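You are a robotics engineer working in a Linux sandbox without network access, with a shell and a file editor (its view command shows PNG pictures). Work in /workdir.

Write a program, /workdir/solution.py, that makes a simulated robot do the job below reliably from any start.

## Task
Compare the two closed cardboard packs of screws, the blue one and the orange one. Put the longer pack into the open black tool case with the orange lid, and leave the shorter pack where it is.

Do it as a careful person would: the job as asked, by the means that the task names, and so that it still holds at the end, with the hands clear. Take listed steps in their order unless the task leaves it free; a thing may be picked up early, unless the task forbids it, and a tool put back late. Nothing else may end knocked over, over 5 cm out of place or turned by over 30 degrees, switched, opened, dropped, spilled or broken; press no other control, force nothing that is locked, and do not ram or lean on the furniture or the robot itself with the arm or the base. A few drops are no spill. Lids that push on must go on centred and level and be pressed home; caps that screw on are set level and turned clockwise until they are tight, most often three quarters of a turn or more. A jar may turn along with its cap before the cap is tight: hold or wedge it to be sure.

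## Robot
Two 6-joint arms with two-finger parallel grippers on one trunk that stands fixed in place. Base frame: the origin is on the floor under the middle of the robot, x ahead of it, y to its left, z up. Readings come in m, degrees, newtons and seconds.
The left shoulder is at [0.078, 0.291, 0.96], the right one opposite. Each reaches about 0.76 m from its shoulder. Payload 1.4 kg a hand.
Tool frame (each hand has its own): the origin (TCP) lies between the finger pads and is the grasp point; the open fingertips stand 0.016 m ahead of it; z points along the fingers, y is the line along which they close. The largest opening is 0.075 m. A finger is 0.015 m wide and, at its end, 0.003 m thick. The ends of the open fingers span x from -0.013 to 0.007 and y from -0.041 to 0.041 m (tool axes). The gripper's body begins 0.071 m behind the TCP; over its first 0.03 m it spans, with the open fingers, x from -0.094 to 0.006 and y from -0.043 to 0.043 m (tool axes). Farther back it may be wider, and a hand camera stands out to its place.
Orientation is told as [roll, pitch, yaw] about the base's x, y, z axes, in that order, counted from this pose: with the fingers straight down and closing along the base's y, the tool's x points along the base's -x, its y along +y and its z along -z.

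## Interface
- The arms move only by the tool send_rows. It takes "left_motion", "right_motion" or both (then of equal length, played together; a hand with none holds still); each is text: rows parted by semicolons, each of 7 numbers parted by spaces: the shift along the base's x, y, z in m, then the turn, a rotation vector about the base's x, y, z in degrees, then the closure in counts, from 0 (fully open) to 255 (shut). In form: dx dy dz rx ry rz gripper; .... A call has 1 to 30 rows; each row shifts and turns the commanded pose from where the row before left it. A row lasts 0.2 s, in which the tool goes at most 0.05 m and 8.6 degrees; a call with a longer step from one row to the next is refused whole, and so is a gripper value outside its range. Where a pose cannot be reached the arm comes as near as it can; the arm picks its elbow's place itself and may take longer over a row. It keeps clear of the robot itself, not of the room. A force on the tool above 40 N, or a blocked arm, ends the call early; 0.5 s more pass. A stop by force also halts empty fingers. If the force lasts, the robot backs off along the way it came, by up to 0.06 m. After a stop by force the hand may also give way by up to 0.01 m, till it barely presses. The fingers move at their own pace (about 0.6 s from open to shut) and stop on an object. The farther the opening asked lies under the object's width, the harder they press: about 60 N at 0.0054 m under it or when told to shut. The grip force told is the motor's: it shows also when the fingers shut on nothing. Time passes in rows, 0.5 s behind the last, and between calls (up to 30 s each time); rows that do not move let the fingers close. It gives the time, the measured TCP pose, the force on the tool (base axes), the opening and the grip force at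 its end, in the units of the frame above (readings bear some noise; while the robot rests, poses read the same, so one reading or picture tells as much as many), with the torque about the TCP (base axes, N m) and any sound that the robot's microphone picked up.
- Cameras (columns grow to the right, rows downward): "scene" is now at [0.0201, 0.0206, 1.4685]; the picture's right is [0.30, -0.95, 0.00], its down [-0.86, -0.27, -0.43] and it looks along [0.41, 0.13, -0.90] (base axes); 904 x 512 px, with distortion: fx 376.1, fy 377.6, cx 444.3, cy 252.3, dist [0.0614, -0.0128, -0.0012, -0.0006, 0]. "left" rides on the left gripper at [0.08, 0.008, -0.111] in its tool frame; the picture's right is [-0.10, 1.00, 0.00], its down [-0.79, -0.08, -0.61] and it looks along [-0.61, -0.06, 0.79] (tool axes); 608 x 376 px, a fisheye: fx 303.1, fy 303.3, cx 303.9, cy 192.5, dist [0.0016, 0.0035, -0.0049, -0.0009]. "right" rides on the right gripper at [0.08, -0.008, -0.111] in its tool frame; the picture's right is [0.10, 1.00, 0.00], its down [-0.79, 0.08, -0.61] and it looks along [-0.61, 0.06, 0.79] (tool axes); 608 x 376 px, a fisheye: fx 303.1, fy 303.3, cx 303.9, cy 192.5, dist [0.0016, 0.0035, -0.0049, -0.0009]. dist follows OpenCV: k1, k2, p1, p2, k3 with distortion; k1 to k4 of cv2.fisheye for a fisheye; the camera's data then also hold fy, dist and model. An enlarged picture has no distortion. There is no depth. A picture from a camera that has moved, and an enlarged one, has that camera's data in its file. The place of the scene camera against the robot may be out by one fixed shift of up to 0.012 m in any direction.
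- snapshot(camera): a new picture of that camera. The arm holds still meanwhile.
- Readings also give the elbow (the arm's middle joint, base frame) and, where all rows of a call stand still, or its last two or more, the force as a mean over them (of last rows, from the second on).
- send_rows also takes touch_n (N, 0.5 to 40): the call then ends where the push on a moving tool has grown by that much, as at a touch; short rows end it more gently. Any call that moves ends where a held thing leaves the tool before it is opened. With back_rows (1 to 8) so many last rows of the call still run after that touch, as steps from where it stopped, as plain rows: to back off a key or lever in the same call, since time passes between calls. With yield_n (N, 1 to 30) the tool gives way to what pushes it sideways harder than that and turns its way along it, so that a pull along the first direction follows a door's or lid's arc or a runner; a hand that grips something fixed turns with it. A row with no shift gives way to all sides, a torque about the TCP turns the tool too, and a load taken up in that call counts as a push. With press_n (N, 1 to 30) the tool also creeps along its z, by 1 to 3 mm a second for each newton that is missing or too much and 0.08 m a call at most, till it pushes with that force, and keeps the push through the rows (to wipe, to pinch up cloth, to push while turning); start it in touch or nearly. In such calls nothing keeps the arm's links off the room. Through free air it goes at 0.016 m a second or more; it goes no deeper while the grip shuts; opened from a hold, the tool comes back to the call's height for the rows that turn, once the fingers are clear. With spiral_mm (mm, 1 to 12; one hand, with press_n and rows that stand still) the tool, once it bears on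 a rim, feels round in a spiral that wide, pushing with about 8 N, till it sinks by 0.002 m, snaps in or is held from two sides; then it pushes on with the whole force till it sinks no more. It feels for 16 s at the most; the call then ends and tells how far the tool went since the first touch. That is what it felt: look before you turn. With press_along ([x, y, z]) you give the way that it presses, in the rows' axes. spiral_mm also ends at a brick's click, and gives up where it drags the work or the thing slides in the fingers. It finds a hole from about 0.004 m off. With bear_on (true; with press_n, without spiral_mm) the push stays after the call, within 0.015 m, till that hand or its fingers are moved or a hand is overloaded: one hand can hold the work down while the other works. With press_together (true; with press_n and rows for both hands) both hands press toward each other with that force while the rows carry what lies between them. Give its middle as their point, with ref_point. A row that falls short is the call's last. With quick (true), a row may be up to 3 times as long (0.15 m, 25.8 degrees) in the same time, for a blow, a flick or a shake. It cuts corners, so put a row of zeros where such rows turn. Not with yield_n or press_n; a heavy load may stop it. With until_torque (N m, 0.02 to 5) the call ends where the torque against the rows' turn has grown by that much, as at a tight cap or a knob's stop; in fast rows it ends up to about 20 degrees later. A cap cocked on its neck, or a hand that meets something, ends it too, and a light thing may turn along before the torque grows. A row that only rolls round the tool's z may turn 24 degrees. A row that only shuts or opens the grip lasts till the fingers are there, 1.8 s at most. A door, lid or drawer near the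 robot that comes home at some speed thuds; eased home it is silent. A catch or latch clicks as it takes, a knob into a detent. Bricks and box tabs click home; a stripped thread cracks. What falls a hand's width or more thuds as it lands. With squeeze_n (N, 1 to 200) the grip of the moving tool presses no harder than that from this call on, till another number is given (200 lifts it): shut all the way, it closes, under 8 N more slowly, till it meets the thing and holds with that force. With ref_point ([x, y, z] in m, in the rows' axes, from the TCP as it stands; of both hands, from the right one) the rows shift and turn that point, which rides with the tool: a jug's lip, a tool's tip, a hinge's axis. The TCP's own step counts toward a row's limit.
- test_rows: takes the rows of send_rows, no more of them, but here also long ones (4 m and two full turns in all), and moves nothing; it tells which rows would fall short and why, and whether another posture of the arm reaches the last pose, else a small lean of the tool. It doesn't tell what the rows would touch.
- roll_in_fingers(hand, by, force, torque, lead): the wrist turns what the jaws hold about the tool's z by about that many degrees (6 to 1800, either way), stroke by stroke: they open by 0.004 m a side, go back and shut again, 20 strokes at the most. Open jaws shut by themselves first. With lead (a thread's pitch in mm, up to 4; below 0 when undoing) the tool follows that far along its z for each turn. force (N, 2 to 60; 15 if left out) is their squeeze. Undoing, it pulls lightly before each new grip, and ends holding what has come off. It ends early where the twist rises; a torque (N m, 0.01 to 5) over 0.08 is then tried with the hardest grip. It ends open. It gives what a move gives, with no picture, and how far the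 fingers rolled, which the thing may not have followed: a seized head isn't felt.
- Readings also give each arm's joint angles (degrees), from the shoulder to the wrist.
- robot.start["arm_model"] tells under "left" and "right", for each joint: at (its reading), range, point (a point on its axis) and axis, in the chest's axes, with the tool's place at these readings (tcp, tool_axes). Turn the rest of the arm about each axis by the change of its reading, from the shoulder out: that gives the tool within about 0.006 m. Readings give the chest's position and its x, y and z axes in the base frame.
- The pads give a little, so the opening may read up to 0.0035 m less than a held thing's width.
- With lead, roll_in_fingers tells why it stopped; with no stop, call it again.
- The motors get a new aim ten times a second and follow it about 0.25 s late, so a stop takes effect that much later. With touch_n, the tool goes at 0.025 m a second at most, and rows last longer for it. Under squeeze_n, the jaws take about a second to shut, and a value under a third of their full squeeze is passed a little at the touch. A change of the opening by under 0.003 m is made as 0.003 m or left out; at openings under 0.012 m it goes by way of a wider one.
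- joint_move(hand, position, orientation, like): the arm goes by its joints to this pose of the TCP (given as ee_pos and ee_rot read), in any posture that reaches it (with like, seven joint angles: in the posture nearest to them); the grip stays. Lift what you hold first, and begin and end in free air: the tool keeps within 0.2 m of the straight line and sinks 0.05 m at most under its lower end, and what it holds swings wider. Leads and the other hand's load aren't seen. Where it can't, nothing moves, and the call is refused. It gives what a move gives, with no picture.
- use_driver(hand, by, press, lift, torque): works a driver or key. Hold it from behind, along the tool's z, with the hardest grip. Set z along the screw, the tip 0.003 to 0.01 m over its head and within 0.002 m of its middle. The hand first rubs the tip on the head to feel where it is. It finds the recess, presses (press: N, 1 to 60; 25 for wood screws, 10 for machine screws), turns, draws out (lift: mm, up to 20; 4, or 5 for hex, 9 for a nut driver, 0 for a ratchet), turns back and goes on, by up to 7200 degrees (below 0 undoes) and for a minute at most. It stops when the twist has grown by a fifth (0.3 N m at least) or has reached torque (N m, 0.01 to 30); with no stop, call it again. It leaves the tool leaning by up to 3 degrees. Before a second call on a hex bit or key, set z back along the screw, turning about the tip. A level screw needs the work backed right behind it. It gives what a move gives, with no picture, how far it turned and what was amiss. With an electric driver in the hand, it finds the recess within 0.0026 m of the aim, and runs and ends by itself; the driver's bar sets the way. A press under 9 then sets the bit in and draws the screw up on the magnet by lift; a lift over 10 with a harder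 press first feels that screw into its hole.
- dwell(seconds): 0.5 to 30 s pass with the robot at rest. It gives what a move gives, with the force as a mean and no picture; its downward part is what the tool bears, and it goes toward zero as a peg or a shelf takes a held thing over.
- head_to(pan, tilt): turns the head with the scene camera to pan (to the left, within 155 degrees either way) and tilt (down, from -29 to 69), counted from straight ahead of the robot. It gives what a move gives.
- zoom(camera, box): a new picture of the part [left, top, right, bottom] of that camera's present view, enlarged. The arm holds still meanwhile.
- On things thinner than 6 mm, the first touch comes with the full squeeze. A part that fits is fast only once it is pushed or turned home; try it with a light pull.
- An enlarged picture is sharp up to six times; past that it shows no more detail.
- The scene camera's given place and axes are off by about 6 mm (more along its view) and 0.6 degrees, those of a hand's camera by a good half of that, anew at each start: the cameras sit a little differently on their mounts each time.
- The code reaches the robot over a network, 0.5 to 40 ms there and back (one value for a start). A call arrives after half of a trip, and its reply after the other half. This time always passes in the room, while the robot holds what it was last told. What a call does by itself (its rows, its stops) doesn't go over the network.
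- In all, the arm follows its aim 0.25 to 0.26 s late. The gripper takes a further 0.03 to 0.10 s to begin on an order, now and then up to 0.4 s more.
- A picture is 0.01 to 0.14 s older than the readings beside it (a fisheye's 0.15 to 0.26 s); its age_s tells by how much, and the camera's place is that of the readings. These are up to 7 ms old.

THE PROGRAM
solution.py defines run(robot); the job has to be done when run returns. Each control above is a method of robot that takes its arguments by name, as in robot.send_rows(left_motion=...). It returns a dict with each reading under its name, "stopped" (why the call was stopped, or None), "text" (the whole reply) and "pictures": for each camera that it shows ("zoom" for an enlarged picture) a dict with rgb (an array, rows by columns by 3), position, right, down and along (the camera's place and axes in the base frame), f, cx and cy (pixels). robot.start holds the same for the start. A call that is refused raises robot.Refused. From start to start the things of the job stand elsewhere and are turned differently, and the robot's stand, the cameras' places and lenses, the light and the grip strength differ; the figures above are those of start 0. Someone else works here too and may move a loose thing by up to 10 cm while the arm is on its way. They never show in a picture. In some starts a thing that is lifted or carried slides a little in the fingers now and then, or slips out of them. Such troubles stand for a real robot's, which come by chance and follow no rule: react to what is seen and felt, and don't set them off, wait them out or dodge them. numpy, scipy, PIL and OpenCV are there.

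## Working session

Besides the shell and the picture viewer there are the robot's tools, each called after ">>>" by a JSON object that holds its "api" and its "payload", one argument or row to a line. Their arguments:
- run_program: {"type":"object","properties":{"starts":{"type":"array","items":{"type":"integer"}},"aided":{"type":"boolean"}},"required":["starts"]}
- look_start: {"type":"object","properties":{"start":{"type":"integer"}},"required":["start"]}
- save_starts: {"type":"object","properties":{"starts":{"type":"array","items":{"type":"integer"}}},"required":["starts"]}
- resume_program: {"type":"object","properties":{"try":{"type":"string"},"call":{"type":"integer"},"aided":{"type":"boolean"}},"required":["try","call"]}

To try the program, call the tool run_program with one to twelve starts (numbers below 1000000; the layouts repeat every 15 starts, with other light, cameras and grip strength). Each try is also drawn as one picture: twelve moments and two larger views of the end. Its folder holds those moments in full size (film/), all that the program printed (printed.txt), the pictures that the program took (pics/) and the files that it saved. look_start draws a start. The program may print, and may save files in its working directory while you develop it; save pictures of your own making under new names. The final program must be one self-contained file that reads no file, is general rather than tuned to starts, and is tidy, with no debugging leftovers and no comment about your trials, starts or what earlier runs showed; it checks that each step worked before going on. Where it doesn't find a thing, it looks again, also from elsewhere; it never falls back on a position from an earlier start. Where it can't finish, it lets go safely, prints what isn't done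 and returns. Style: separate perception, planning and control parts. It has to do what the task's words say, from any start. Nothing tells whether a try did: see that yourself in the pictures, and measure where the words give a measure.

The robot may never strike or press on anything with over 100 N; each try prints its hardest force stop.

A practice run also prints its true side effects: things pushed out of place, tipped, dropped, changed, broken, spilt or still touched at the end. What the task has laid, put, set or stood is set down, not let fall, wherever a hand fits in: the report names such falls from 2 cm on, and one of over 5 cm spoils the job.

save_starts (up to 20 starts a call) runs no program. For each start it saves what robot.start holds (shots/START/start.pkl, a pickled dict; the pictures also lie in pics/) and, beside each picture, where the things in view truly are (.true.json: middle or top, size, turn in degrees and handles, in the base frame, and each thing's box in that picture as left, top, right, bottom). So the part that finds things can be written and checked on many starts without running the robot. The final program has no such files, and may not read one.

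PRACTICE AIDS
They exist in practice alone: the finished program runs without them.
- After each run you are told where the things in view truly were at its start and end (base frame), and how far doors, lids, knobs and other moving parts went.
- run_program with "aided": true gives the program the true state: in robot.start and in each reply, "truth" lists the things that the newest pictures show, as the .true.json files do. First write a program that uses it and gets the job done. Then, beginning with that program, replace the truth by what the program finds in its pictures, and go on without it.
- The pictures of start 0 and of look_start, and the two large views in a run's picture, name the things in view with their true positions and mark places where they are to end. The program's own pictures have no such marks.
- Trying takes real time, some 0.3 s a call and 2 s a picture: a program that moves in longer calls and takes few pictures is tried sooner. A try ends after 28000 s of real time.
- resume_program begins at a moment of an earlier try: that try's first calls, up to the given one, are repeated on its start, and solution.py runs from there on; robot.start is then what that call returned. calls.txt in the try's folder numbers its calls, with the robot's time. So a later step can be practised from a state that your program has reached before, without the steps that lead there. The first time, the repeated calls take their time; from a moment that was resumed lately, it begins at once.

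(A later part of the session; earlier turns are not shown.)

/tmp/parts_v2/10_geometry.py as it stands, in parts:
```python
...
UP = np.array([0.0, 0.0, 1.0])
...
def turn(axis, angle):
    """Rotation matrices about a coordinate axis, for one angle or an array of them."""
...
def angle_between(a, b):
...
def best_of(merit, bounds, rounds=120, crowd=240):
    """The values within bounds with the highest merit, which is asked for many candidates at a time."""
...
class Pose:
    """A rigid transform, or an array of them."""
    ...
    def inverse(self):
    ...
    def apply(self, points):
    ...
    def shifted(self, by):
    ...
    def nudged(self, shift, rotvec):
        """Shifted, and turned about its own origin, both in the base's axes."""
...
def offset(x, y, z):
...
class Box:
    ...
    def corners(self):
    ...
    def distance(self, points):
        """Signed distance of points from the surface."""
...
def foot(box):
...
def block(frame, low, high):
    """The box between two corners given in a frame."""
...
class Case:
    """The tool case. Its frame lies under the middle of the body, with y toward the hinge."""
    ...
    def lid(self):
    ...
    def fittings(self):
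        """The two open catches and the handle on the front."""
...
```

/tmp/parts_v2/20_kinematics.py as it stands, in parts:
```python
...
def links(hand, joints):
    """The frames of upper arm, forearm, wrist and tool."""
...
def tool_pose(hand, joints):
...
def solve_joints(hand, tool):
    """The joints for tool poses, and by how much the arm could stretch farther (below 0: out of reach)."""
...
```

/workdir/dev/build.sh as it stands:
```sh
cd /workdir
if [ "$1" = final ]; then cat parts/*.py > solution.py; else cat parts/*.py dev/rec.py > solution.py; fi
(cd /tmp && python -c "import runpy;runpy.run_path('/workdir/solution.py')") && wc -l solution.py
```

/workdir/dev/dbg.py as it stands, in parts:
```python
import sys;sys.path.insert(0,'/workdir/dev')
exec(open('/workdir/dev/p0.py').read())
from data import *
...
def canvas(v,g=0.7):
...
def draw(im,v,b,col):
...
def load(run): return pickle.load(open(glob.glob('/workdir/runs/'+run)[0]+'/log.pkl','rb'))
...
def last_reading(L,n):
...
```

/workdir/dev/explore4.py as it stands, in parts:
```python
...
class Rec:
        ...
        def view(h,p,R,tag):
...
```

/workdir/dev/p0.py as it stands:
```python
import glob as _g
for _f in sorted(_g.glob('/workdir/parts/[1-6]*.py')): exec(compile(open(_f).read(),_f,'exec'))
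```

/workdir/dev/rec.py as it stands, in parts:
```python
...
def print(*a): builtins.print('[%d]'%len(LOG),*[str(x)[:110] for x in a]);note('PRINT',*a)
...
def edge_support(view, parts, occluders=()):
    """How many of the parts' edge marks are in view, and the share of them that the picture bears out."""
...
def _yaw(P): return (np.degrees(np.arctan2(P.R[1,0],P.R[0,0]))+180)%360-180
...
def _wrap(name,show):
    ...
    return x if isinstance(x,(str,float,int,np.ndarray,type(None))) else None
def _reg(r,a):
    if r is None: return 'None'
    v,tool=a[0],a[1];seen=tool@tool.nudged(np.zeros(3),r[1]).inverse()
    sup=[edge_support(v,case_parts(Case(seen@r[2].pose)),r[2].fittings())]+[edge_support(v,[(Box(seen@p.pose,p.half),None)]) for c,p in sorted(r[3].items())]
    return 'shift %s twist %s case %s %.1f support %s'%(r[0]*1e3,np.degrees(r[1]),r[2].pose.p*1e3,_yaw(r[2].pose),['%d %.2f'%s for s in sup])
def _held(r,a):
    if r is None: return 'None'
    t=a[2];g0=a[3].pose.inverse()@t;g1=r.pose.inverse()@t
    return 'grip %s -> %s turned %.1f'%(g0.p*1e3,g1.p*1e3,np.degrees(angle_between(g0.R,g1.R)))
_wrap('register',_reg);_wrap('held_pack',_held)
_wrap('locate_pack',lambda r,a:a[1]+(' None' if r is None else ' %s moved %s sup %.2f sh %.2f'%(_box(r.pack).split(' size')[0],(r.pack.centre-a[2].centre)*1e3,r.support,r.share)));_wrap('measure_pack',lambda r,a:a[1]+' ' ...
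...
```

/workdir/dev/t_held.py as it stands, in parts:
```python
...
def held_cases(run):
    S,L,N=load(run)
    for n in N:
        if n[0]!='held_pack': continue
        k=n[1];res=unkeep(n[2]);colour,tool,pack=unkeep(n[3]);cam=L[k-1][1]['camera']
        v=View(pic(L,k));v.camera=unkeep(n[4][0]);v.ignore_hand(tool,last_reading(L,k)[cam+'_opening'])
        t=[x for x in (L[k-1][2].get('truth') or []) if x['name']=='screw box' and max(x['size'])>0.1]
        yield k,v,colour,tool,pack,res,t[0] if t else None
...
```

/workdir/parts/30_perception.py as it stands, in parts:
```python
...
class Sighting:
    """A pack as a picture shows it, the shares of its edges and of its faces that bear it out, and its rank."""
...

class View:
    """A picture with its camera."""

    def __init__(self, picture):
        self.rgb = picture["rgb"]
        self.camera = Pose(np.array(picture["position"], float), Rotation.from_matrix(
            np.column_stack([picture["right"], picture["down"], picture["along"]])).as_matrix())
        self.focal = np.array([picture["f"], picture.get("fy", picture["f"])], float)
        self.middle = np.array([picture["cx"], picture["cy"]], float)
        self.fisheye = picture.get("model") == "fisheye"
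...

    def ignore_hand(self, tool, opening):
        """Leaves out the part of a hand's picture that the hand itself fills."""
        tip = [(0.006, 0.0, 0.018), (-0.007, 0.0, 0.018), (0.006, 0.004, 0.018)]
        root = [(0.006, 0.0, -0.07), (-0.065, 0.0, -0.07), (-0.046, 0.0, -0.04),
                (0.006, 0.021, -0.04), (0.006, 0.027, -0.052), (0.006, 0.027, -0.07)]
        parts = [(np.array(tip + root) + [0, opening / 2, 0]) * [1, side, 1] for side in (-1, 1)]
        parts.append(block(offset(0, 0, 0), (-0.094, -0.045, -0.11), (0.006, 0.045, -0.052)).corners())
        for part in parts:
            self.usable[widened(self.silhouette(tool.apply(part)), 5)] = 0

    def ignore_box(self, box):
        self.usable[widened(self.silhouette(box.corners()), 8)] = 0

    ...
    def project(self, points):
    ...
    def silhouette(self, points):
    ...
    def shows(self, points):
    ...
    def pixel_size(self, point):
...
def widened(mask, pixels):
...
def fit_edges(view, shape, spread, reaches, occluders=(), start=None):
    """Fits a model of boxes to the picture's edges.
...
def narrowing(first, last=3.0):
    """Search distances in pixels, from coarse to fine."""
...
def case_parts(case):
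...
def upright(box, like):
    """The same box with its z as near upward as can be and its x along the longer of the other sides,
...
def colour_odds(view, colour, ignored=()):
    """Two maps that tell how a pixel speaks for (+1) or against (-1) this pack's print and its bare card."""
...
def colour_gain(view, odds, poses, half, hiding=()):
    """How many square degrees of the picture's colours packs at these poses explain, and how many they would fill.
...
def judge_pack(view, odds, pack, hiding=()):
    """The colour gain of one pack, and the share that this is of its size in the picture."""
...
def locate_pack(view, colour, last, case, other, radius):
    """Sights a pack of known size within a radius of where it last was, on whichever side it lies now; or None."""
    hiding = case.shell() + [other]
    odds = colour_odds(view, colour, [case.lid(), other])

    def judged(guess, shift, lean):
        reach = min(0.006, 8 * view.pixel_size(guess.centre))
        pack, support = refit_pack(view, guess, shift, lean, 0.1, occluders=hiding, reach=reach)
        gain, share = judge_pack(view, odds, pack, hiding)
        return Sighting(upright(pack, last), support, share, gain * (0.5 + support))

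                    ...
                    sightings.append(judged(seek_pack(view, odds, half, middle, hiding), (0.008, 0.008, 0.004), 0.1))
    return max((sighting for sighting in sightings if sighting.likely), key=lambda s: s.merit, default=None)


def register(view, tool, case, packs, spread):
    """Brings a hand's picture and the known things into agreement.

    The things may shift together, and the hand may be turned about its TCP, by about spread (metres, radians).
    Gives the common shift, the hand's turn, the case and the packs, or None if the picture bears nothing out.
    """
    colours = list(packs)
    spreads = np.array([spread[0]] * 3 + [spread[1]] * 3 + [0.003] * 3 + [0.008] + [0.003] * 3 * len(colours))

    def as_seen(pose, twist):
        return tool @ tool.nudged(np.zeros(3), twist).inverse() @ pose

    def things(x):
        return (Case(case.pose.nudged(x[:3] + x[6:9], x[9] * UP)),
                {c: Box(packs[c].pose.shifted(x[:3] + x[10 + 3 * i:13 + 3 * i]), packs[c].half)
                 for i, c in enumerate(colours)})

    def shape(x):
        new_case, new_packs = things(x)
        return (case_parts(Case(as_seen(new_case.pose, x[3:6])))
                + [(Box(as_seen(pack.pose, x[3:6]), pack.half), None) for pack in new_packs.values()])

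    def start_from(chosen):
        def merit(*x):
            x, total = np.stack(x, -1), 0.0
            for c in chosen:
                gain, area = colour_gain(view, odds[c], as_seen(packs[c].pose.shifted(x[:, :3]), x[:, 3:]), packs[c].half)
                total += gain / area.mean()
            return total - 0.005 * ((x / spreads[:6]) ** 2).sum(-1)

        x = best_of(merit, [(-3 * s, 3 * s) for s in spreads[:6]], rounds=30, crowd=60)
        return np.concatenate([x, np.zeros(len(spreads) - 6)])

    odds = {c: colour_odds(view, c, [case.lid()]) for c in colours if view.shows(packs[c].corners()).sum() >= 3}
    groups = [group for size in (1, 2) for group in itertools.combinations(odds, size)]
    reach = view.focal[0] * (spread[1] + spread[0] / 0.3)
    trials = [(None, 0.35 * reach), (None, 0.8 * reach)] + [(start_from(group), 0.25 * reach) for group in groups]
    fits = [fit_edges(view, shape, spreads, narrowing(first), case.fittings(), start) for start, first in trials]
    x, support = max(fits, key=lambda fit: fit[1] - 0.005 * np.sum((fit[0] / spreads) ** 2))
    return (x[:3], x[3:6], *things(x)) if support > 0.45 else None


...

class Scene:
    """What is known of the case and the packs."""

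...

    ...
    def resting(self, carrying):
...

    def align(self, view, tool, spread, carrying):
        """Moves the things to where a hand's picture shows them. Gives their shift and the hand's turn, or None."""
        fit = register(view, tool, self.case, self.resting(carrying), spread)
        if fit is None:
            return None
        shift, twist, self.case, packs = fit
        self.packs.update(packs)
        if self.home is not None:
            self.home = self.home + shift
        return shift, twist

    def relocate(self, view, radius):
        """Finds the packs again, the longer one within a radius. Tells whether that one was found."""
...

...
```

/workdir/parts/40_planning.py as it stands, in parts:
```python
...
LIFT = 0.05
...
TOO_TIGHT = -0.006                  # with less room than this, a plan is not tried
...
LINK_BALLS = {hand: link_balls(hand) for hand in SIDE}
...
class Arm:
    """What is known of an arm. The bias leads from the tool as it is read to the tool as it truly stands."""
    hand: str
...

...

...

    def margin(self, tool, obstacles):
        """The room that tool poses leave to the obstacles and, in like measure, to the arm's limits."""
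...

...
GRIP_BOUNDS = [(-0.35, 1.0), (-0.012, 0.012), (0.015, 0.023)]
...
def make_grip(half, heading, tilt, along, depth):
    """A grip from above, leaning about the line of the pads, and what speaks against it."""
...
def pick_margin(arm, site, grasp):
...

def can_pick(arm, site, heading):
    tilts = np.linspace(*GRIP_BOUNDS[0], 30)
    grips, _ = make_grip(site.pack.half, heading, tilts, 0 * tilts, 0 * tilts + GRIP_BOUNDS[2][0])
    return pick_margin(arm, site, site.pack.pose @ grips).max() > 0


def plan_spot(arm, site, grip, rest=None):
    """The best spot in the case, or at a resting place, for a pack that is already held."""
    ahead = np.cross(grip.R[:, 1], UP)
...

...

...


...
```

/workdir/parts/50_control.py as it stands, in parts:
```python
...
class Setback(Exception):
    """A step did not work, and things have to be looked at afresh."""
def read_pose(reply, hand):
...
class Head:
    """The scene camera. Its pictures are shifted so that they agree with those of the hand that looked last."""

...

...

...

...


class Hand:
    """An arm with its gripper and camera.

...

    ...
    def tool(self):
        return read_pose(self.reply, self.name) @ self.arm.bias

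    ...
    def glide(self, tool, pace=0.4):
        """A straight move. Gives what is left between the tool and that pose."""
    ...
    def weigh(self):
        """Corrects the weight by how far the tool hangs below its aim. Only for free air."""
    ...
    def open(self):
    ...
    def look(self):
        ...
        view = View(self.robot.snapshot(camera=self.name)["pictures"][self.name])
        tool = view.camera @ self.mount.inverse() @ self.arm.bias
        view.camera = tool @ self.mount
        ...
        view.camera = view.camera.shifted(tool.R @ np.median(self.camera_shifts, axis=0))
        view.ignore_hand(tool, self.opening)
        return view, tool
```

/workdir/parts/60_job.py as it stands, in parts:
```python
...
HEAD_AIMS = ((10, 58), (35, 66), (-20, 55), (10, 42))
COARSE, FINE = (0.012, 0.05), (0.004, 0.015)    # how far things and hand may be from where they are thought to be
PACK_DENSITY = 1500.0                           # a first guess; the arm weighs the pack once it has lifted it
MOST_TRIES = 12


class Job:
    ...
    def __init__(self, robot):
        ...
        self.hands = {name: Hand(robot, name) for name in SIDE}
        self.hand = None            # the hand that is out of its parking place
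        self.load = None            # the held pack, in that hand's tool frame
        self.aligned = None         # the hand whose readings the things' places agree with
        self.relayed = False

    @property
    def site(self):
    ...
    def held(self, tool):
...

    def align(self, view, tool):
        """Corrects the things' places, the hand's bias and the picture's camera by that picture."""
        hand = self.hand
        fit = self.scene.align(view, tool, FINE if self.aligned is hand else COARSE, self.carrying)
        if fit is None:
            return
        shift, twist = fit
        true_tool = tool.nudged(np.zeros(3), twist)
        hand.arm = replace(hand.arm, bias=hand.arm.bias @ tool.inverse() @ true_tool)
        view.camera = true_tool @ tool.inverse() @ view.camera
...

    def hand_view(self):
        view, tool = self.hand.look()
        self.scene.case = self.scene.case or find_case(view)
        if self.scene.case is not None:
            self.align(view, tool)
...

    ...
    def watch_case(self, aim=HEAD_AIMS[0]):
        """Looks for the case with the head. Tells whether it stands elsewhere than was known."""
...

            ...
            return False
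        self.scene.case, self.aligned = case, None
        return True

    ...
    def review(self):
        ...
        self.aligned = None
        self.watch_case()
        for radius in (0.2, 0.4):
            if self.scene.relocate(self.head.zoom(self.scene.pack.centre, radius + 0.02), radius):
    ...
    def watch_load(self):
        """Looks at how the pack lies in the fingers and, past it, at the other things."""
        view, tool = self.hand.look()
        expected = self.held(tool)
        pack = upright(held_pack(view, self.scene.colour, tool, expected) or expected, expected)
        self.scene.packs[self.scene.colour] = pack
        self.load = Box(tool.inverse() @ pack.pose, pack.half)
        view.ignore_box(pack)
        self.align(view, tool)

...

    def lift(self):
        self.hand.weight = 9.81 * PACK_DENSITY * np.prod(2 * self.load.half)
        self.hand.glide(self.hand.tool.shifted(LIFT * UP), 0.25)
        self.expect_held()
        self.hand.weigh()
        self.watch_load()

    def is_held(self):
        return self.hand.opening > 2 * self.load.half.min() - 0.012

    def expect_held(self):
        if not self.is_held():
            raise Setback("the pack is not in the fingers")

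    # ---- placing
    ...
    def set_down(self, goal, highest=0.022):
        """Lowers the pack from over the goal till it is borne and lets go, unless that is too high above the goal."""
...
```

View /tmp/h.png

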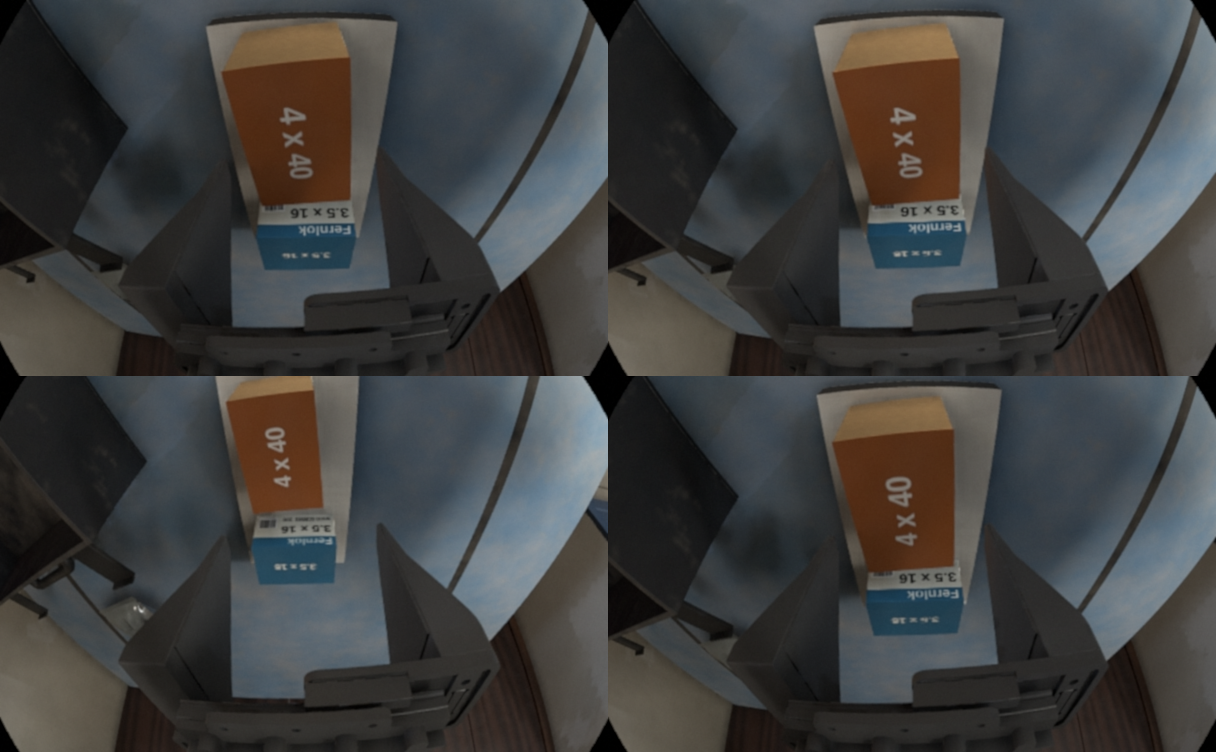

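```bash
cd /workdir && cat > dev/ed.py <<'E'
def sub(path, old, new):
    s=open(path).read(); assert s.count(old)==1,(path,old,s.count(old)); open(path,'w').write(s.replace(old,new))
def between(path, a, b, new):
    s=open(path).read(); assert s.count(a)==1,(path,a,s.count(a)); i=s.index(a); j=s.index(b,i) if b else len(s); open(path,'w').write(s[:i]+new+s[j:])
G,K,P,L,C,J=['/workdir/parts/'+n for n in ('10_geometry.py','20_kinematics.py','30_perception.py','40_planning.py','50_control.py','60_job.py')]
E
python - <<'E'
exec(open('/workdir/dev/ed.py').read())
between(P,'def register(','class Scene:','''def register(view, tool, case, packs, spread):
    """Brings a hand's picture and the known things into agreement.

    The tool may be off by about spread (metres, radians), and each thing by a little.
    Gives the tool's true pose, the case and the packs, or None if the picture bears nothing out.
    """
    colours = list(packs)
    spreads = np.array([spread[0]] * 3 + [spread[1]] * 3 + [0.003] * 3 + [0.008] + [0.003] * 3 * len(colours))

    def as_seen(pose, x):
        return tool @ tool.nudged(x[..., :3], x[..., 3:6]).inverse() @ pose

    def things(x):
        return (Case(case.pose.nudged(x[6:9], x[9] * UP)),
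                {c: Box(packs[c].pose.shifted(x[10 + 3 * i:13 + 3 * i]), packs[c].half) for i, c in enumerate(colours)})

    def shape(x):
        new_case, new_packs = things(x)
        return (case_parts(Case(as_seen(new_case.pose, x)))
                + [(Box(as_seen(pack.pose, x), pack.half), None) for pack in new_packs.values()])

    def start_from(chosen):
        def merit(*x):
            x, total = np.stack(x, -1), 0.0
            for c in chosen:
                gain, area = colour_gain(view, odds[c], as_seen(packs[c].pose, x), packs[c].half)
                total += gain / area.mean()
            return total - 0.005 * ((x / spreads[:6]) ** 2).sum(-1)

        x = best_of(merit, [(-3 * s, 3 * s) for s in spreads[:6]], rounds=30, crowd=60)
        return np.concatenate([x, np.zeros(len(spreads) - 6)])

    odds = {c: colour_odds(view, c, [case.lid()]) for c in colours if view.shows(packs[c].corners()).sum() >= 3}
    groups = [group for size in (1, 2) for group in itertools.combinations(odds, size)]
    reach = view.focal[0] * (spread[1] + spread[0] / 0.3)
    trials = [(None, 0.35 * reach), (None, 0.8 * reach)] + [(start_from(group), 0.25 * reach) for group in groups]
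    fits = [fit_edges(view, shape, spreads, narrowing(first), case.fittings(), start) for start, first in trials]
    x, support = max(fits, key=lambda fit: fit[1] - 0.005 * np.sum((fit[0] / spreads) ** 2))
    return (tool.nudged(x[:3], x[3:6]), *things(x)) if support > 0.45 else None


def held_pack(view, colour, tool, expected):
    """Sights a pack in the fingers, where it can only slide between the pads and turn about their line; or None."""
    odds = colour_odds(view, colour)

    def poses(ahead, sunk, turned):
        return tool @ Pose(np.stack([ahead, 0 * ahead, sunk], -1), turn(1, turned)) @ tool.inverse() @ expected.pose

    def sought(most_turn):
        def merit(*x):
            gain, area = colour_gain(view, odds, poses(*x), expected.half)
            return gain - area * (20 * (x[0] ** 2 + x[1] ** 2) + 0.05 * x[2] ** 2)

        return poses(*best_of(merit, [(-0.05, 0.05), (-0.03, 0.055), (-most_turn, most_turn)], rounds=30, crowd=60))

    def judged(guess):
        def moved(x):
            return Box(guess.nudged(tool.R @ x[:3], tool.R @ x[3:]), expected.half)

        spread = [0.004, 0.002, 0.004, 0.02, 0.05, 0.02]
        x, support = fit_edges(view, lambda x: [(moved(x), None)], spread, narrowing(10.0))
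        gain, share = judge_pack(view, odds, moved(x))
        return Sighting(upright(moved(x), expected), support, share, gain * support)

    unmoved = judged(expected.pose)
    if unmoved.support > 0.7 and unmoved.likely:
        return unmoved
    return best_sighting([unmoved, judged(sought(0.2)), judged(sought(1.2))])


''')
sub(P,'''    return max((sighting for sighting in sightings if sighting.likely), key=lambda s: s.merit, default=None)
''','''    return best_sighting(sightings)
''')
sub(P,'''class View:
''','''def best_sighting(sightings):
    return max((sighting for sighting in sightings if sighting.likely), key=lambda s: s.merit, default=None)


class View:
''')
between(P,'    def align(self','    def relocate','''    def align(self, view, tool, spread, carrying):
        """Refines the things' places by a hand's picture. Gives that hand's true pose among them, or None."""
        fit = register(view, tool, self.case, self.resting(carrying), spread)
        if fit is None:
            return None
        true_tool, self.case, packs = fit
        self.packs.update(packs)
        return true_tool

''')
between(L,'''    """What is known of an arm.''','    def margin(','''    """What is known of an arm: among the things, its tool is shifted, and turned in its own axes, from its readings."""
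    hand: str
    shift: tuple = (0.0, 0.0, 0.0)
    twist: Pose = offset(0, 0, 0)

    def placed(self, reading):
        return (reading @ self.twist).shifted(self.shift)

    def reading(self, tool):
        return tool.shifted(np.negative(self.shift)) @ self.twist.inverse()

    def corrected(self, tool, true_tool):
        reading = self.reading(tool)
        twist = Pose(np.zeros(3), Rotation.from_matrix(reading.R.T @ true_tool.R).as_matrix())
        return Arm(self.hand, tuple(true_tool.p - reading.p), twist)

    def tool(self, joints):
        return self.placed(tool_pose(self.hand, joints))

    def solve(self, tool):
        return solve_joints(self.hand, self.reading(tool))

    def balls(self, joints):
        upper, fore, wrist, reading = links(self.hand, joints)
        tool = self.placed(reading)
        frames = upper.shifted(self.shift), fore.shifted(self.shift), tool @ reading.inverse() @ wrist, tool
        balls = LINK_BALLS[self.hand]
        return (np.concatenate([frame.apply(b[:, :3]) for frame, b in zip(frames, balls)], -2),
                np.concatenate([b[:, 3] for b in balls]))

''')
between(L,'def can_pick(','def plan_spot(','''def can_pick(arm, site, heading):
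    """Whether a grip this way round is worth planning for."""
    tilts, places = (grid.ravel() for grid in np.meshgrid(*(np.linspace(*span, 15) for span in GRIP_BOUNDS[:2])))
    grips, _ = make_grip(site.pack.half, heading, tilts, places, 0 * tilts + GRIP_BOUNDS[2][0])
    return pick_margin(arm, site, site.pack.pose @ grips).max() > TOO_TIGHT


''')
between(C,'''    """The scene camera. Its''','class Hand:','''    """The scene camera. The things' places are kept as it sees them, and the arms are fitted in."""

    def __init__(self, robot):
        self.robot, self.view = robot, None

    def look(self, pan, tilt):
        self.robot.head_to(pan=pan, tilt=tilt)
        self.view = View(self.robot.snapshot(camera="scene")["pictures"]["scene"])
        return self.view

    def zoom(self, point, radius):
        """An enlarged picture of what lies round a point."""
        size = np.array([self.view.width, self.view.height])
        half = size * min(radius / self.view.pixel_size(point) / size[1], 0.49)
        middle = np.clip(self.view.project(point), half, size - half)
        box = [int(value) for value in np.concatenate([middle - half, middle + half])]
        return View(self.robot.zoom(camera="scene", box=box)["pictures"]["zoom"])


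''')
sub(C,'return read_pose(self.reply, self.name) @ self.arm.bias','return self.arm.placed(read_pose(self.reply, self.name))')
sub(C,'tool = view.camera @ self.mount.inverse() @ self.arm.bias','tool = self.arm.placed(view.camera @ self.mount.inverse())')
between(J,'    def align(self','    def hand_view(','''    def align(self, view, tool):
        """Corrects what is known of the working arm, and the picture's camera, by a picture from its hand."""
        true_tool = self.scene.align(view, tool, FINE if self.aligned else COARSE, self.carrying)
        if true_tool is not None:
            self.hand.arm = self.hand.arm.corrected(tool, true_tool)
            view.camera = true_tool @ tool.inverse() @ view.camera
            self.aligned = True

''')
sub(J,'''        self.aligned = None         # the hand whose readings the things' places agree with
''','''        self.aligned = False        # whether that hand has been placed among the things by its camera
''')
sub(J,'''            self.hand = None

    # ---- looking''','''            self.hand, self.aligned = None, False

    # ---- looking''')
sub(J,'self.scene.case, self.aligned = case, None','self.scene.case, self.aligned = case, False')
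sub(J,'''        self.aligned = None
        self.watch_case()
''','''        self.watch_case()
''')
between(J,'''        expected = self.held(tool)
''','''        self.scene.packs[self.scene.colour] = pack''','''        sighting = held_pack(view, self.scene.colour, tool, self.held(tool))
        pack = self.held(tool) if sighting is None else sighting.pack
''')
between(J,'    def lift(self):','    def is_held','''    def lift(self):
        """Lifts the pack a little, and sets it down again if it has slid to the fingertips."""
        hand, ground = self.hand, foot(self.scene.pack)[2]
        hand.weight = 9.81 * PACK_DENSITY * np.prod(2 * self.load.half)
        hand.glide(hand.tool.shifted(LIFT * UP), 0.25)
        self.expect_held()
        hand.weigh()
        self.watch_load()
        if self.load.distance(np.zeros(3)) > -LEAST_HOLD:
            pack = self.held(hand.tool)
            self.set_down(pack.pose.shifted((ground - foot(pack)[2]) * UP))
            raise Setback("the pack slid in the fingers")

''')
sub(J,'MOST_TRIES = 12\n','LEAST_HOLD = 0.003                              # how far the TCP has to lie within the pack\nMOST_TRIES = 12\n')
sub(J,"# how far things and hand may be from where they are thought to be","# how far a hand may be from where it is thought to be")
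R='/workdir/dev/rec.py'
between(R,'def _reg(r,a):',"_wrap('register'",'''def _reg(r,a):
    if r is None: return 'None'
    v,tool=a[0],a[1];seen=tool@r[0].inverse()
    sup=[edge_support(v,case_parts(Case(seen@r[1].pose)),r[1].fittings())]+[edge_support(v,[(Box(seen@p.pose,p.half),None)]) for c,p in sorted(r[2].items())]
    return 'shift %s twist %s case %s %.1f support %s'%((r[0].p-tool.p)*1e3,Rotation.from_matrix(r[0].R@tool.R.T).as_rotvec(degrees=True),r[1].pose.p*1e3,_yaw(r[1].pose),['%d %.2f'%s for s in sup])
def _held(r,a):
    if r is None: return 'None'
    t=a[2];g0=a[3].pose.inverse()@t;g1=r.pack.pose.inverse()@t
    return 'grip %s -> %s turned %.1f sup %.2f sh %.2f'%(g0.p*1e3,g1.p*1e3,np.degrees(angle_between(g0.R,g1.R)),r.support,r.share)
''')
E
grep -n "bias" parts/*.py; cat > dev/t_held2.py <<'E'
exec(open('/workdir/dev/t_held.py').read().split("if __name__")[0])
for d in sorted(glob.glob('/workdir/runs/'+sys.argv[1])):
    run=d.split('/')[-1];o=[]
    for k,v,colour,tool,pack,res,t in held_cases(run):
        r=held_pack(v,colour,tool,pack)
        if r is None: o.append('[%d] None'%k);continue
        g0=pack.pose.inverse()@tool;g1=r.pack.pose.inverse()@tool
        o.append('[%d] %s %.0f s%.2f h%.2f'%(k,((g1.p-g0.p)*1e3).round(0),np.degrees(angle_between(g0.R,g1.R)),r.support,r.share))
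    print(run,' '.join(o))
E
OMP_NUM_THREADS=1 python dev/t_held2.py '030_*'; OMP_NUM_THREADS=1 python dev/t_held2.py '014_*'
```

```text
030_start105 [26] [ 2. -0.  2.] 1 s0.88 h0.57 [29] [0. 0. 2.] 2 s0.80 h0.56 [67] [-1.  1.  2.] 0 s0.84 h0.57 [69] [0. 0. 0.] 0 s0.84 h0.58 [106] [-0. -0.  2.] 0 s0.88 h0.58 [108] [ 0. -0.  3.] 2 s0.83 h0.58 [146] [-5.  2. 46.] 1 s0.86 h0.87 [149] None [180] [ 1. -1.  1.] 1 s0.77 h0.59 [183] [ 0. -0.  1.] 1 s0.88 h0.61
030_start106 [26] [2. 0. 2.] 2 s0.87 h0.72 [35] [-2. -0. -1.] 0 s0.94 h0.75
030_start107 [26] [4. 1. 2.] 1 s0.68 h0.82 [35] [-1. -0.  0.] 1 s0.77 h0.80
030_start108 [26] [2. 0. 1.] 0 s0.77 h0.84 [35] [-1. -0.  0.] 0 s0.75 h0.84
030_start109 [27] [ 1. -2. -0.] 2 s0.77 h0.71 [36] [-1. -0. -2.] 0 s0.73 h0.71
030_start110 [26] [1. 1. 1.] 0 s0.79 h0.71 [35] [-1. -0. -1.] 0 s0.74 h0.73
030_start111 [25] [-0.  0. -0.] 0 s0.71 h0.56 [34] [-1. -0. -1.] 0 s0.70 h0.79
030_start112 [27] [ 3. -1.  1.] 1 s0.73 h0.76 [36] [-1. -0.  3.] 4 s0.71 h0.82
030_start113 [31] [ 1. -1. -1.] 1 s1.00 h0.64 [35] [ 0. -6. -8.] 1 s0.58 h0.50 [49] [ 0. -0. -0.] 0 s0.57 h0.51 [89] [ 0. -0. -0.] 0 s1.00 h0.73 [92] [ 0. -1.  0.] 0 s0.73 h0.71 [108] [-0.  0.  0.] 0 s0.80 h0.70 [148] [ 1. -1.  1.] 1 s0.70 h0.48 [151] [ 4. -1. 12.] 16 s1.00 h0.70 [167] [ 3. -1. 11.] 16 s0.98 h0.70 [205] [3. 0. 1.] 1 s0.92 h0.84 [215] [-1.  0. -0.] 0 s0.99 h0.86
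030_start114 [30] [-2. -0. -0.] 0 s0.55 h0.57 [87] [ 2. -0. -3.] 1 s0.63 h0.76 [96] [ 4. -1.  3.] 1 s0.85 h0.80
030_start115 [26] [-1. -1. -0.] 1 s0.72 h0.58 [35] [-1.  0. -0.] 0 s0.72 h0.85
030_start116 [26] [ 1. -0.  1.] 0 s0.76 h0.71 [35] [-1. -0. -2.] 0 s0.74 h0.74
014_start0 [28] [ 1. -1.  2.] 1 s0.75 h0.58 [31] [-0. -0.  3.] 2 s0.89 h0.59 [65] [-0. -1. -1.] 0 s0.67 h0.68 [101] [-0. -1. -2.] 1 s0.78 h0.59 [133] [ 0.  1. -2.] 1 s0.77 h0.59 [142] [ 3. -1.  4.] 10 s0.79 h0.61
014_start4 [29] [-0. -1.  3.] 0 s0.78 h0.65 [57] [-2. -1.  3.] 1 s0.60 h0.75 [66] [ 1.  0. -1.] 0 s0.70 h0.77
014_start8 [52] [-2.  2. -3.] 1 s1.00 h0.68 [55] [-0.  1.  0.] 0 s1.00 h0.70 [86] [-1.  0. -2.] 1 s0.81 h0.72 [96] [ 2. -0. -2.] 1 s0.88 h0.84
```

```bash
cd /workdir && grep -v "plan_route\|refit_case\|locate_pack.*blue\|find_case" runs/030_start113/debug.txt | awk -F'[][]' '($2>=146 && $2<=157) || ($2>=165 && $2<=168)' | sed 's/lag \[[^]]*\] //' | cut -c1-170; python - <<'E'
exec(open('/workdir/dev/t_held.py').read().split("if __name__")[0])
ims=[]
for k,v,colour,tool,pack,res,t in held_cases('030_start113'):
    if k in (148,151):
        r=held_pack(v,colour,tool,pack);im=canvas(v);draw(im,v,pack,(0,255,0));draw(im,v,r.pack,(0,0,255));ims.append(im)
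cv2.imwrite('/tmp/h.png',np.hstack(ims))
E
```

```text
[146]    send l 5 q99,79 tcp [500.3  43.8 493.5] miss [ 2.4 -0.6  0.7] W0.0 Fz 2 op 58.5 47N  
[147]       TRUTH ('screw box', 0.101) [495.  44. 548.] -18.0 0
[147]    send l 7 q88,91 tcp [501.2  42.  546.2] miss [-0.9  1.8 -2.7] W5.5 Fz -10 op 58.5 47N  
[148] held_pack 0.1s grip [1.9 0.3 7.8] -> [ 0.6  0.1 -5.3] turned 15.4
[148] register 0.2s shift [ 0.3 -1.2  1.6] twist [ 0.5  0.4 -0.2] case [ 716.7 -102.7  441.1] 52.7 support ['92 0.90', '126 0.87']
[149]       TRUTH ('screw box', 0.101) [497.  43. 533.] 19.0 14
[149]    send l 11 q90,66 tcp [501.3  42.6 533. ] miss [-2.3  1.  -0.4] W5.4 Fz -2 op 58.5 46N  
[150]    send l 3 q90,66 tcp [501.3  42.9 532.8] miss [-2.3  0.7 -0.2] W5.3 Fz -1 op 58.5 47N  
[151] held_pack 0.0s grip [ 0.6  0.1 -5.3] -> [ 1.3 -0.4 -5.9] turned 1.3
[151] register 0.2s shift [-1.8  1.2 -0.5] twist [-0.1 -0.3  0.2] case [ 713.9 -100.7  440.6] 52.6 support ['22 1.00', '49 0.63']
[152]       TRUTH ('screw box', 0.101) [494.  42. 531.] 18.0 16
[152]    send l 3 q90,66 tcp [499.9  44.2 531.7] miss [-1.8 -0.3  0.2] W5.3 Fz -1 op 58.5 46N  
[153]       TRUTH ('screw box', 0.101) [493.  42. 515.] 18.0 16
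[153]    send l 5 q94,63 tcp [497.7  42.8 515.1] miss [ 0.4  1.1 -0.3] W5.3 Fz -0 op 58.5 47N  
[154]       TRUTH ('screw box', 0.101) [502.  37. 509.] 18.0 15
[154]    send l 5 q97,58 tcp [507.7  39.9 509. ] miss [ -9.6   4.  -11.1] W5.3 Fz 4 op 58.5 46N  
[155]    send l 4 q96,60 tcp [506.8  38.4 508.8] miss [-8.7  5.5 -4.5] W5.3 Fz -6 op 58.5 47N  
[156]    send l 3 q96,62 tcp [505.7  39.8 507.3] miss [-7.6  4.1 -7.8] W5.3 Fz -2 op 58.5 46N  
[156] PRINT Setback: the resting place is not clear
[165]       TRUTH ('screw box', 0.101) [496.  47. 536.] 15.0 8
[165]    send l 4 q89,75 tcp [500.8  46.6 535.4] miss [-3.3  1.3 -1.7] W5.3 Fz -2 op 58.5 46N  
[166]    send l 3 q89,75 tcp [500.6  47.  534.9] miss [-3.1  0.9 -1.2] W5.0 Fz -1 op 58.5 47N  
[167] held_pack 0.0s grip [ 1.3 -0.4 -5.9] -> [ 4.4 -1.   5.8] turned 16.7
[167] register 0.2s shift [-0.   0.6  1.3] twist [-0.6  0.1 -0.2] case [ 714.1 -100.3  441.5] 52.6 support ['22 1.00', '56 0.95']
[168]       TRUTH ('screw box', 0.101) [491.  48. 546.] 16.0 9
[168]    send l 6 q92,81 tcp [495.5  46.3 544.8] miss [-2.7  0.9  0.1] W5.0 Fz -5 op 58.5 46N  
```

View /tmp/h.png

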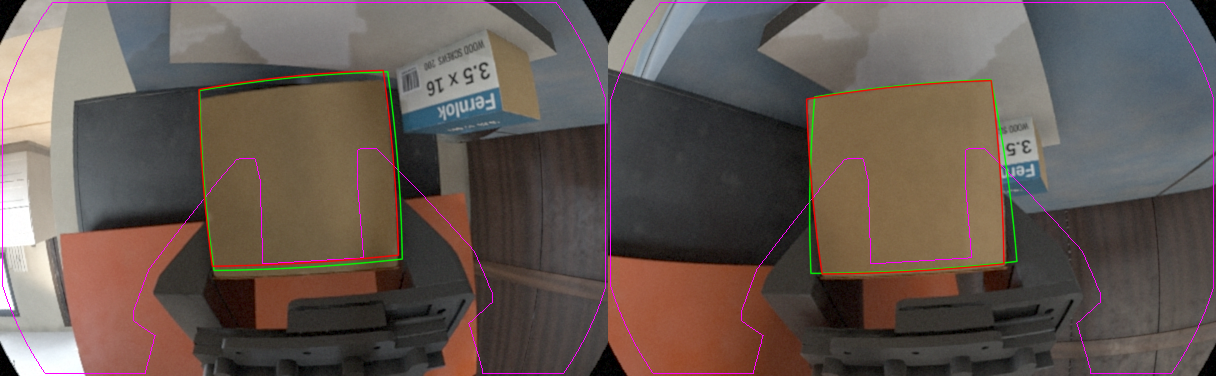

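```bash
cd /workdir && python - <<'E'
exec(open('/workdir/dev/ed.py').read())
between(P,'    def ignore_hand(self','    def ignore_box','''    def ignore_palm(self, tool):
        palm = block(tool, (-0.094, -0.045, -0.11), (0.006, 0.045, -0.052))
        self.usable[widened(self.silhouette(palm.corners()), 5)] = 0

    def ignore_fingers(self, tool, opening):
        tip = [(0.006, 0.0, 0.018), (-0.007, 0.0, 0.018), (0.006, 0.004, 0.018)]
        root = [(0.006, 0.0, -0.07), (-0.065, 0.0, -0.07), (-0.046, 0.0, -0.04),
                (0.006, 0.021, -0.04), (0.006, 0.027, -0.052), (0.006, 0.027, -0.07)]
        for side in (-1, 1):
            finger = (np.array(tip + root) + [0, opening / 2, 0]) * [1, side, 1]
            self.usable[widened(self.silhouette(tool.apply(finger)), 5)] = 0

''')
sub(P,'''        return Sighting(upright(moved(x), expected), support, share, gain * support)
''','''        unlikely = 0.5 * angle_between(moved(x).pose.R, expected.pose.R)
        return Sighting(upright(moved(x), expected), support, share, gain * support * (1 - unlikely))
''')
sub(C,'        view.ignore_hand(tool, self.opening)\n','        view.ignore_palm(tool)\n')
sub(J,'''        view, tool = self.hand.look()
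        self.scene.case =''','''        view, tool = self.hand.look()
        view.ignore_fingers(tool, self.hand.opening)
        self.scene.case =''')
sub(J,'''        view.ignore_box(pack)
        self.align''','''        view.ignore_fingers(tool, self.hand.opening)
        view.ignore_box(pack)
        self.align''')
sub('/workdir/dev/t_held.py',"v.ignore_hand(tool,last_reading(L,k)[cam+'_opening'])","v.ignore_palm(tool)")
s=open('/workdir/dev/p0.py').read()+'''
def _ih(self,tool,o): self.ignore_palm(tool);self.ignore_fingers(tool,o)
View.ignore_hand=_ih
''';open('/workdir/dev/p0.py','w').write(s)
E
OMP_NUM_THREADS=1 python dev/t_held2.py '030_*'; OMP_NUM_THREADS=1 python dev/t_held2.py '014_*'; sh dev/build.sh
```

```text
030_start105 [26] [ 1. -0. -0.] 0 s0.70 h0.68 [29] [-1.  1. -0.] 2 s0.80 h0.70 [67] [-2.  1. -1.] 0 s0.78 h0.71 [69] [-1.  0. -3.] 1 s0.76 h0.72 [106] [-0. -0. -1.] 2 s0.81 h0.76 [108] [0. 0. 0.] 0 s0.82 h0.76 [146] [-5.  2. 46.] 1 s0.87 h0.93 [149] None [180] [ 0. -0. -1.] 0 s0.74 h0.71 [183] [-1. -0. -2.] 1 s0.73 h0.74
030_start106 [26] [-0.  0. -1.] 0 s0.78 h0.83 [35] [-4. -0. -5.] 1 s0.70 h0.87
030_start107 [26] [4. 1. 1.] 1 s0.71 h0.92 [35] [-1. -0.  0.] 1 s0.73 h0.90
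030_start108 [26] [2. 0. 0.] 0 s0.79 h0.92 [35] [-1. -0.  0.] 1 s0.77 h0.93
030_start109 [27] [-0. -2.  1.] 1 s0.64 h0.75 [36] [-3. -0. -0.] 2 s0.71 h0.80
030_start110 [26] [1. 1. 1.] 0 s0.83 h0.85 [35] [-3.  0. -5.] 1 s0.77 h0.86
030_start111 [25] [1. 1. 2.] 1 s0.70 h0.71 [34] [-3.  0. -6.] 4 s0.79 h0.83
030_start112 [27] [ 0. -1.  1.] 1 s0.73 h0.83 [36] [-1. -0.  0.] 1 s0.70 h0.87
030_start113 [31] [ 1. -1. -2.] 0 s1.00 h0.87 [35] None [49] None [89] [-0. -0. -1.] 0 s1.00 h0.98 [92] [ 3. -0.  5.] 6 s0.86 h0.98 [108] [3. 0. 7.] 9 s1.00 h0.98 [148] [ 1. -1.  1.] 1 s0.71 h0.73 [151] [ 3. -1.  5.] 6 s0.75 h0.92 [167] [ 1. -0.  5.] 7 s0.75 h0.91 [205] [2. 1. 1.] 1 s0.80 h0.92 [215] [-1.  0. -1.] 0 s0.83 h0.96
030_start114 [30] [ 7. -0. -1.] 0 s0.74 h1.00 [87] [ 2. -0. -4.] 0 s0.72 h1.00 [96] [ 3. -1. -3.] 2 s0.70 h1.00
030_start115 [26] [3. 1. 1.] 0 s0.74 h0.89 [35] [-4.  0. -5.] 2 s0.72 h0.89
030_start116 [26] [ 1. -0.  1.] 1 s0.83 h0.84 [35] [-3.  0. -6.] 1 s0.71 h0.82
014_start0 [28] [ 1. -1.  0.] 2 s0.80 h0.75 [31] [-0. -0. -0.] 0 s0.84 h0.76 [65] [-2. -1. -2.] 1 s0.73 h0.72 [101] [-1. -1. -2.] 1 s0.76 h0.74 [133] [ 0.  1. -2.] 0 s0.72 h0.72 [142] [ 4. -1.  2.] 8 s0.72 h0.76
014_start4 [29] [ 0. -0.  1.] 1 s0.78 h0.83 [57] [-3. -1.  1.] 1 s0.75 h0.87 [66] [ 3.  1. -3.] 0 s0.61 h0.89
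014_start8 [52] [-2.  2. -3.] 1 s1.00 h0.91 [55] [ 0.  0. -0.] 1 s1.00 h0.95 [86] [-1. -0. -1.] 1 s0.77 h0.90 [96] [ 3. -0. -4.] 4 s0.88 h0.97
1797 solution.py
```

```bash
cd /workdir && cat > dev/summ.py <<'E'
import sys,glob,pickle,numpy as np,re
for d in sorted(glob.glob('/workdir/runs/%s_*'%sys.argv[1]),key=lambda d:int(d.split('start')[1])):
    S,L,N=pickle.load(open(d+'/log.pkl','rb'));st=int(d.split('start')[1])
    def get(r,name,big=None):
        for t in r.get('truth') or []:
            if t['name']==name and (big is None or (max(t['size'])>0.1)==big): return t
    ev=[];prev={};held=False;op=0.075;rel=[];qs=[];first={};last={}
    for i,(n,k,r) in enumerate([(0,0,S)]+L):
        if 'left_opening' in r: op=min(r['left_opening'],r['right_opening'])
        now=0.04<op<0.065
        for key,t in (('O',get(r,'screw box',True)),('B',get(r,'screw box',False)),('C',get(r,'open tool case')),('H',get(r,'hinge screw packet')),('S',get(r,'raw-edged shelf'))):
            if t is None: continue
            c=np.array(t['centre'])*1e3
            if key in prev:
                dlt=c-prev[key]
                if key=='O' and held and not now: rel.append('[%d]drop%.0f'%(i,-dlt[2]))
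                elif np.linalg.norm(dlt)>3.5 and not(key=='O' and (now or held)): ev.append('[%d]%s%s'%(i,key,dlt.round(0).astype(int).tolist()))
            prev[key]=c
        held=now
        if n=='send_rows':
            for h in ('left','right'):
                q=r[h+'_joint angles'];qs.append((q[1],q[3]))
    qs=np.array(qs);txt=open(d+'/debug.txt').read()
    sl=[m for m in re.findall(r'\[(\d+)\] held_pack.*grip \[(.*?)\] -> \[(.*?)\] turned ([\d.]+)',txt) if float(m[3])>5 or np.linalg.norm(np.array(m[1].split(),float)-np.array(m[2].split(),float))>7]
    print(st,'L%d'%(st%15),'sh%.0f el%.0f'%(qs[:,0].max(),qs[:,1].min()),' '.join(rel),'|',' '.join(ev),'|',['%s:%s->%s t%s'%m for m in sl] or '','regNone%d'%len(re.findall(r'register \S+ None',txt)),set(re.findall(r'heard: (\w+)',txt)) or '')
E
python dev/summ.py 030 | cut -c1-250
```

```text
105 L0 sh92 el54 [39]drop2 [79]drop-0 [118]drop-0 [155]drop-0 [194]drop-0 |  | ['146: 0.5 -2.   5.5->-1.4 -1.5 11.7 t56.4'] regNone4 
106 L1 sh112 el22 [50]drop1 |  |  regNone0 
107 L2 sh110 el26 [48]drop7 |  |  regNone0 
108 L3 sh112 el28 [48]drop18 |  |  regNone0 
109 L4 sh108 el28 [49]drop17 |  |  regNone0 
110 L5 sh108 el28 [48]drop17 |  |  regNone0 
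111 L6 sh105 el32 [47]drop6 |  | ['25: 5.1 -2.  13.9->10.4 -0.8 22.3 t2.7', '34:10.4 -0.8 22.3-> 7.5 -0.6 15.2 t4.4'] regNone0 
112 L7 sh99 el49 [51]drop4 |  |  regNone0 
113 L8 sh113 el23 [58]drop6 [117]drop-0 [177]drop9 [229]drop5 |  | ['31:0.8 0.9 7. ->-27.8   0.8  14.2 t56.2', '35: -0.8 -14.2 -27.8-> -0.6 -19.9 -35.8 t0.8', '89: 0.3 -0.3  6.4->-3.2 -0.7 -2.7 t10.2', '148:1.9 0.3 7.8-> 0.6  0.1 -5.3 t15.4', '167: 1
114 L9 sh111 el39 [34]drop51 [60]drop-0 [111]drop5 |  |  regNone1 {'crack'}
115 L10 sh106 el37 [50]drop2 |  |  regNone0 
116 L11 sh111 el23 [52]drop2 |  |  regNone0 
```

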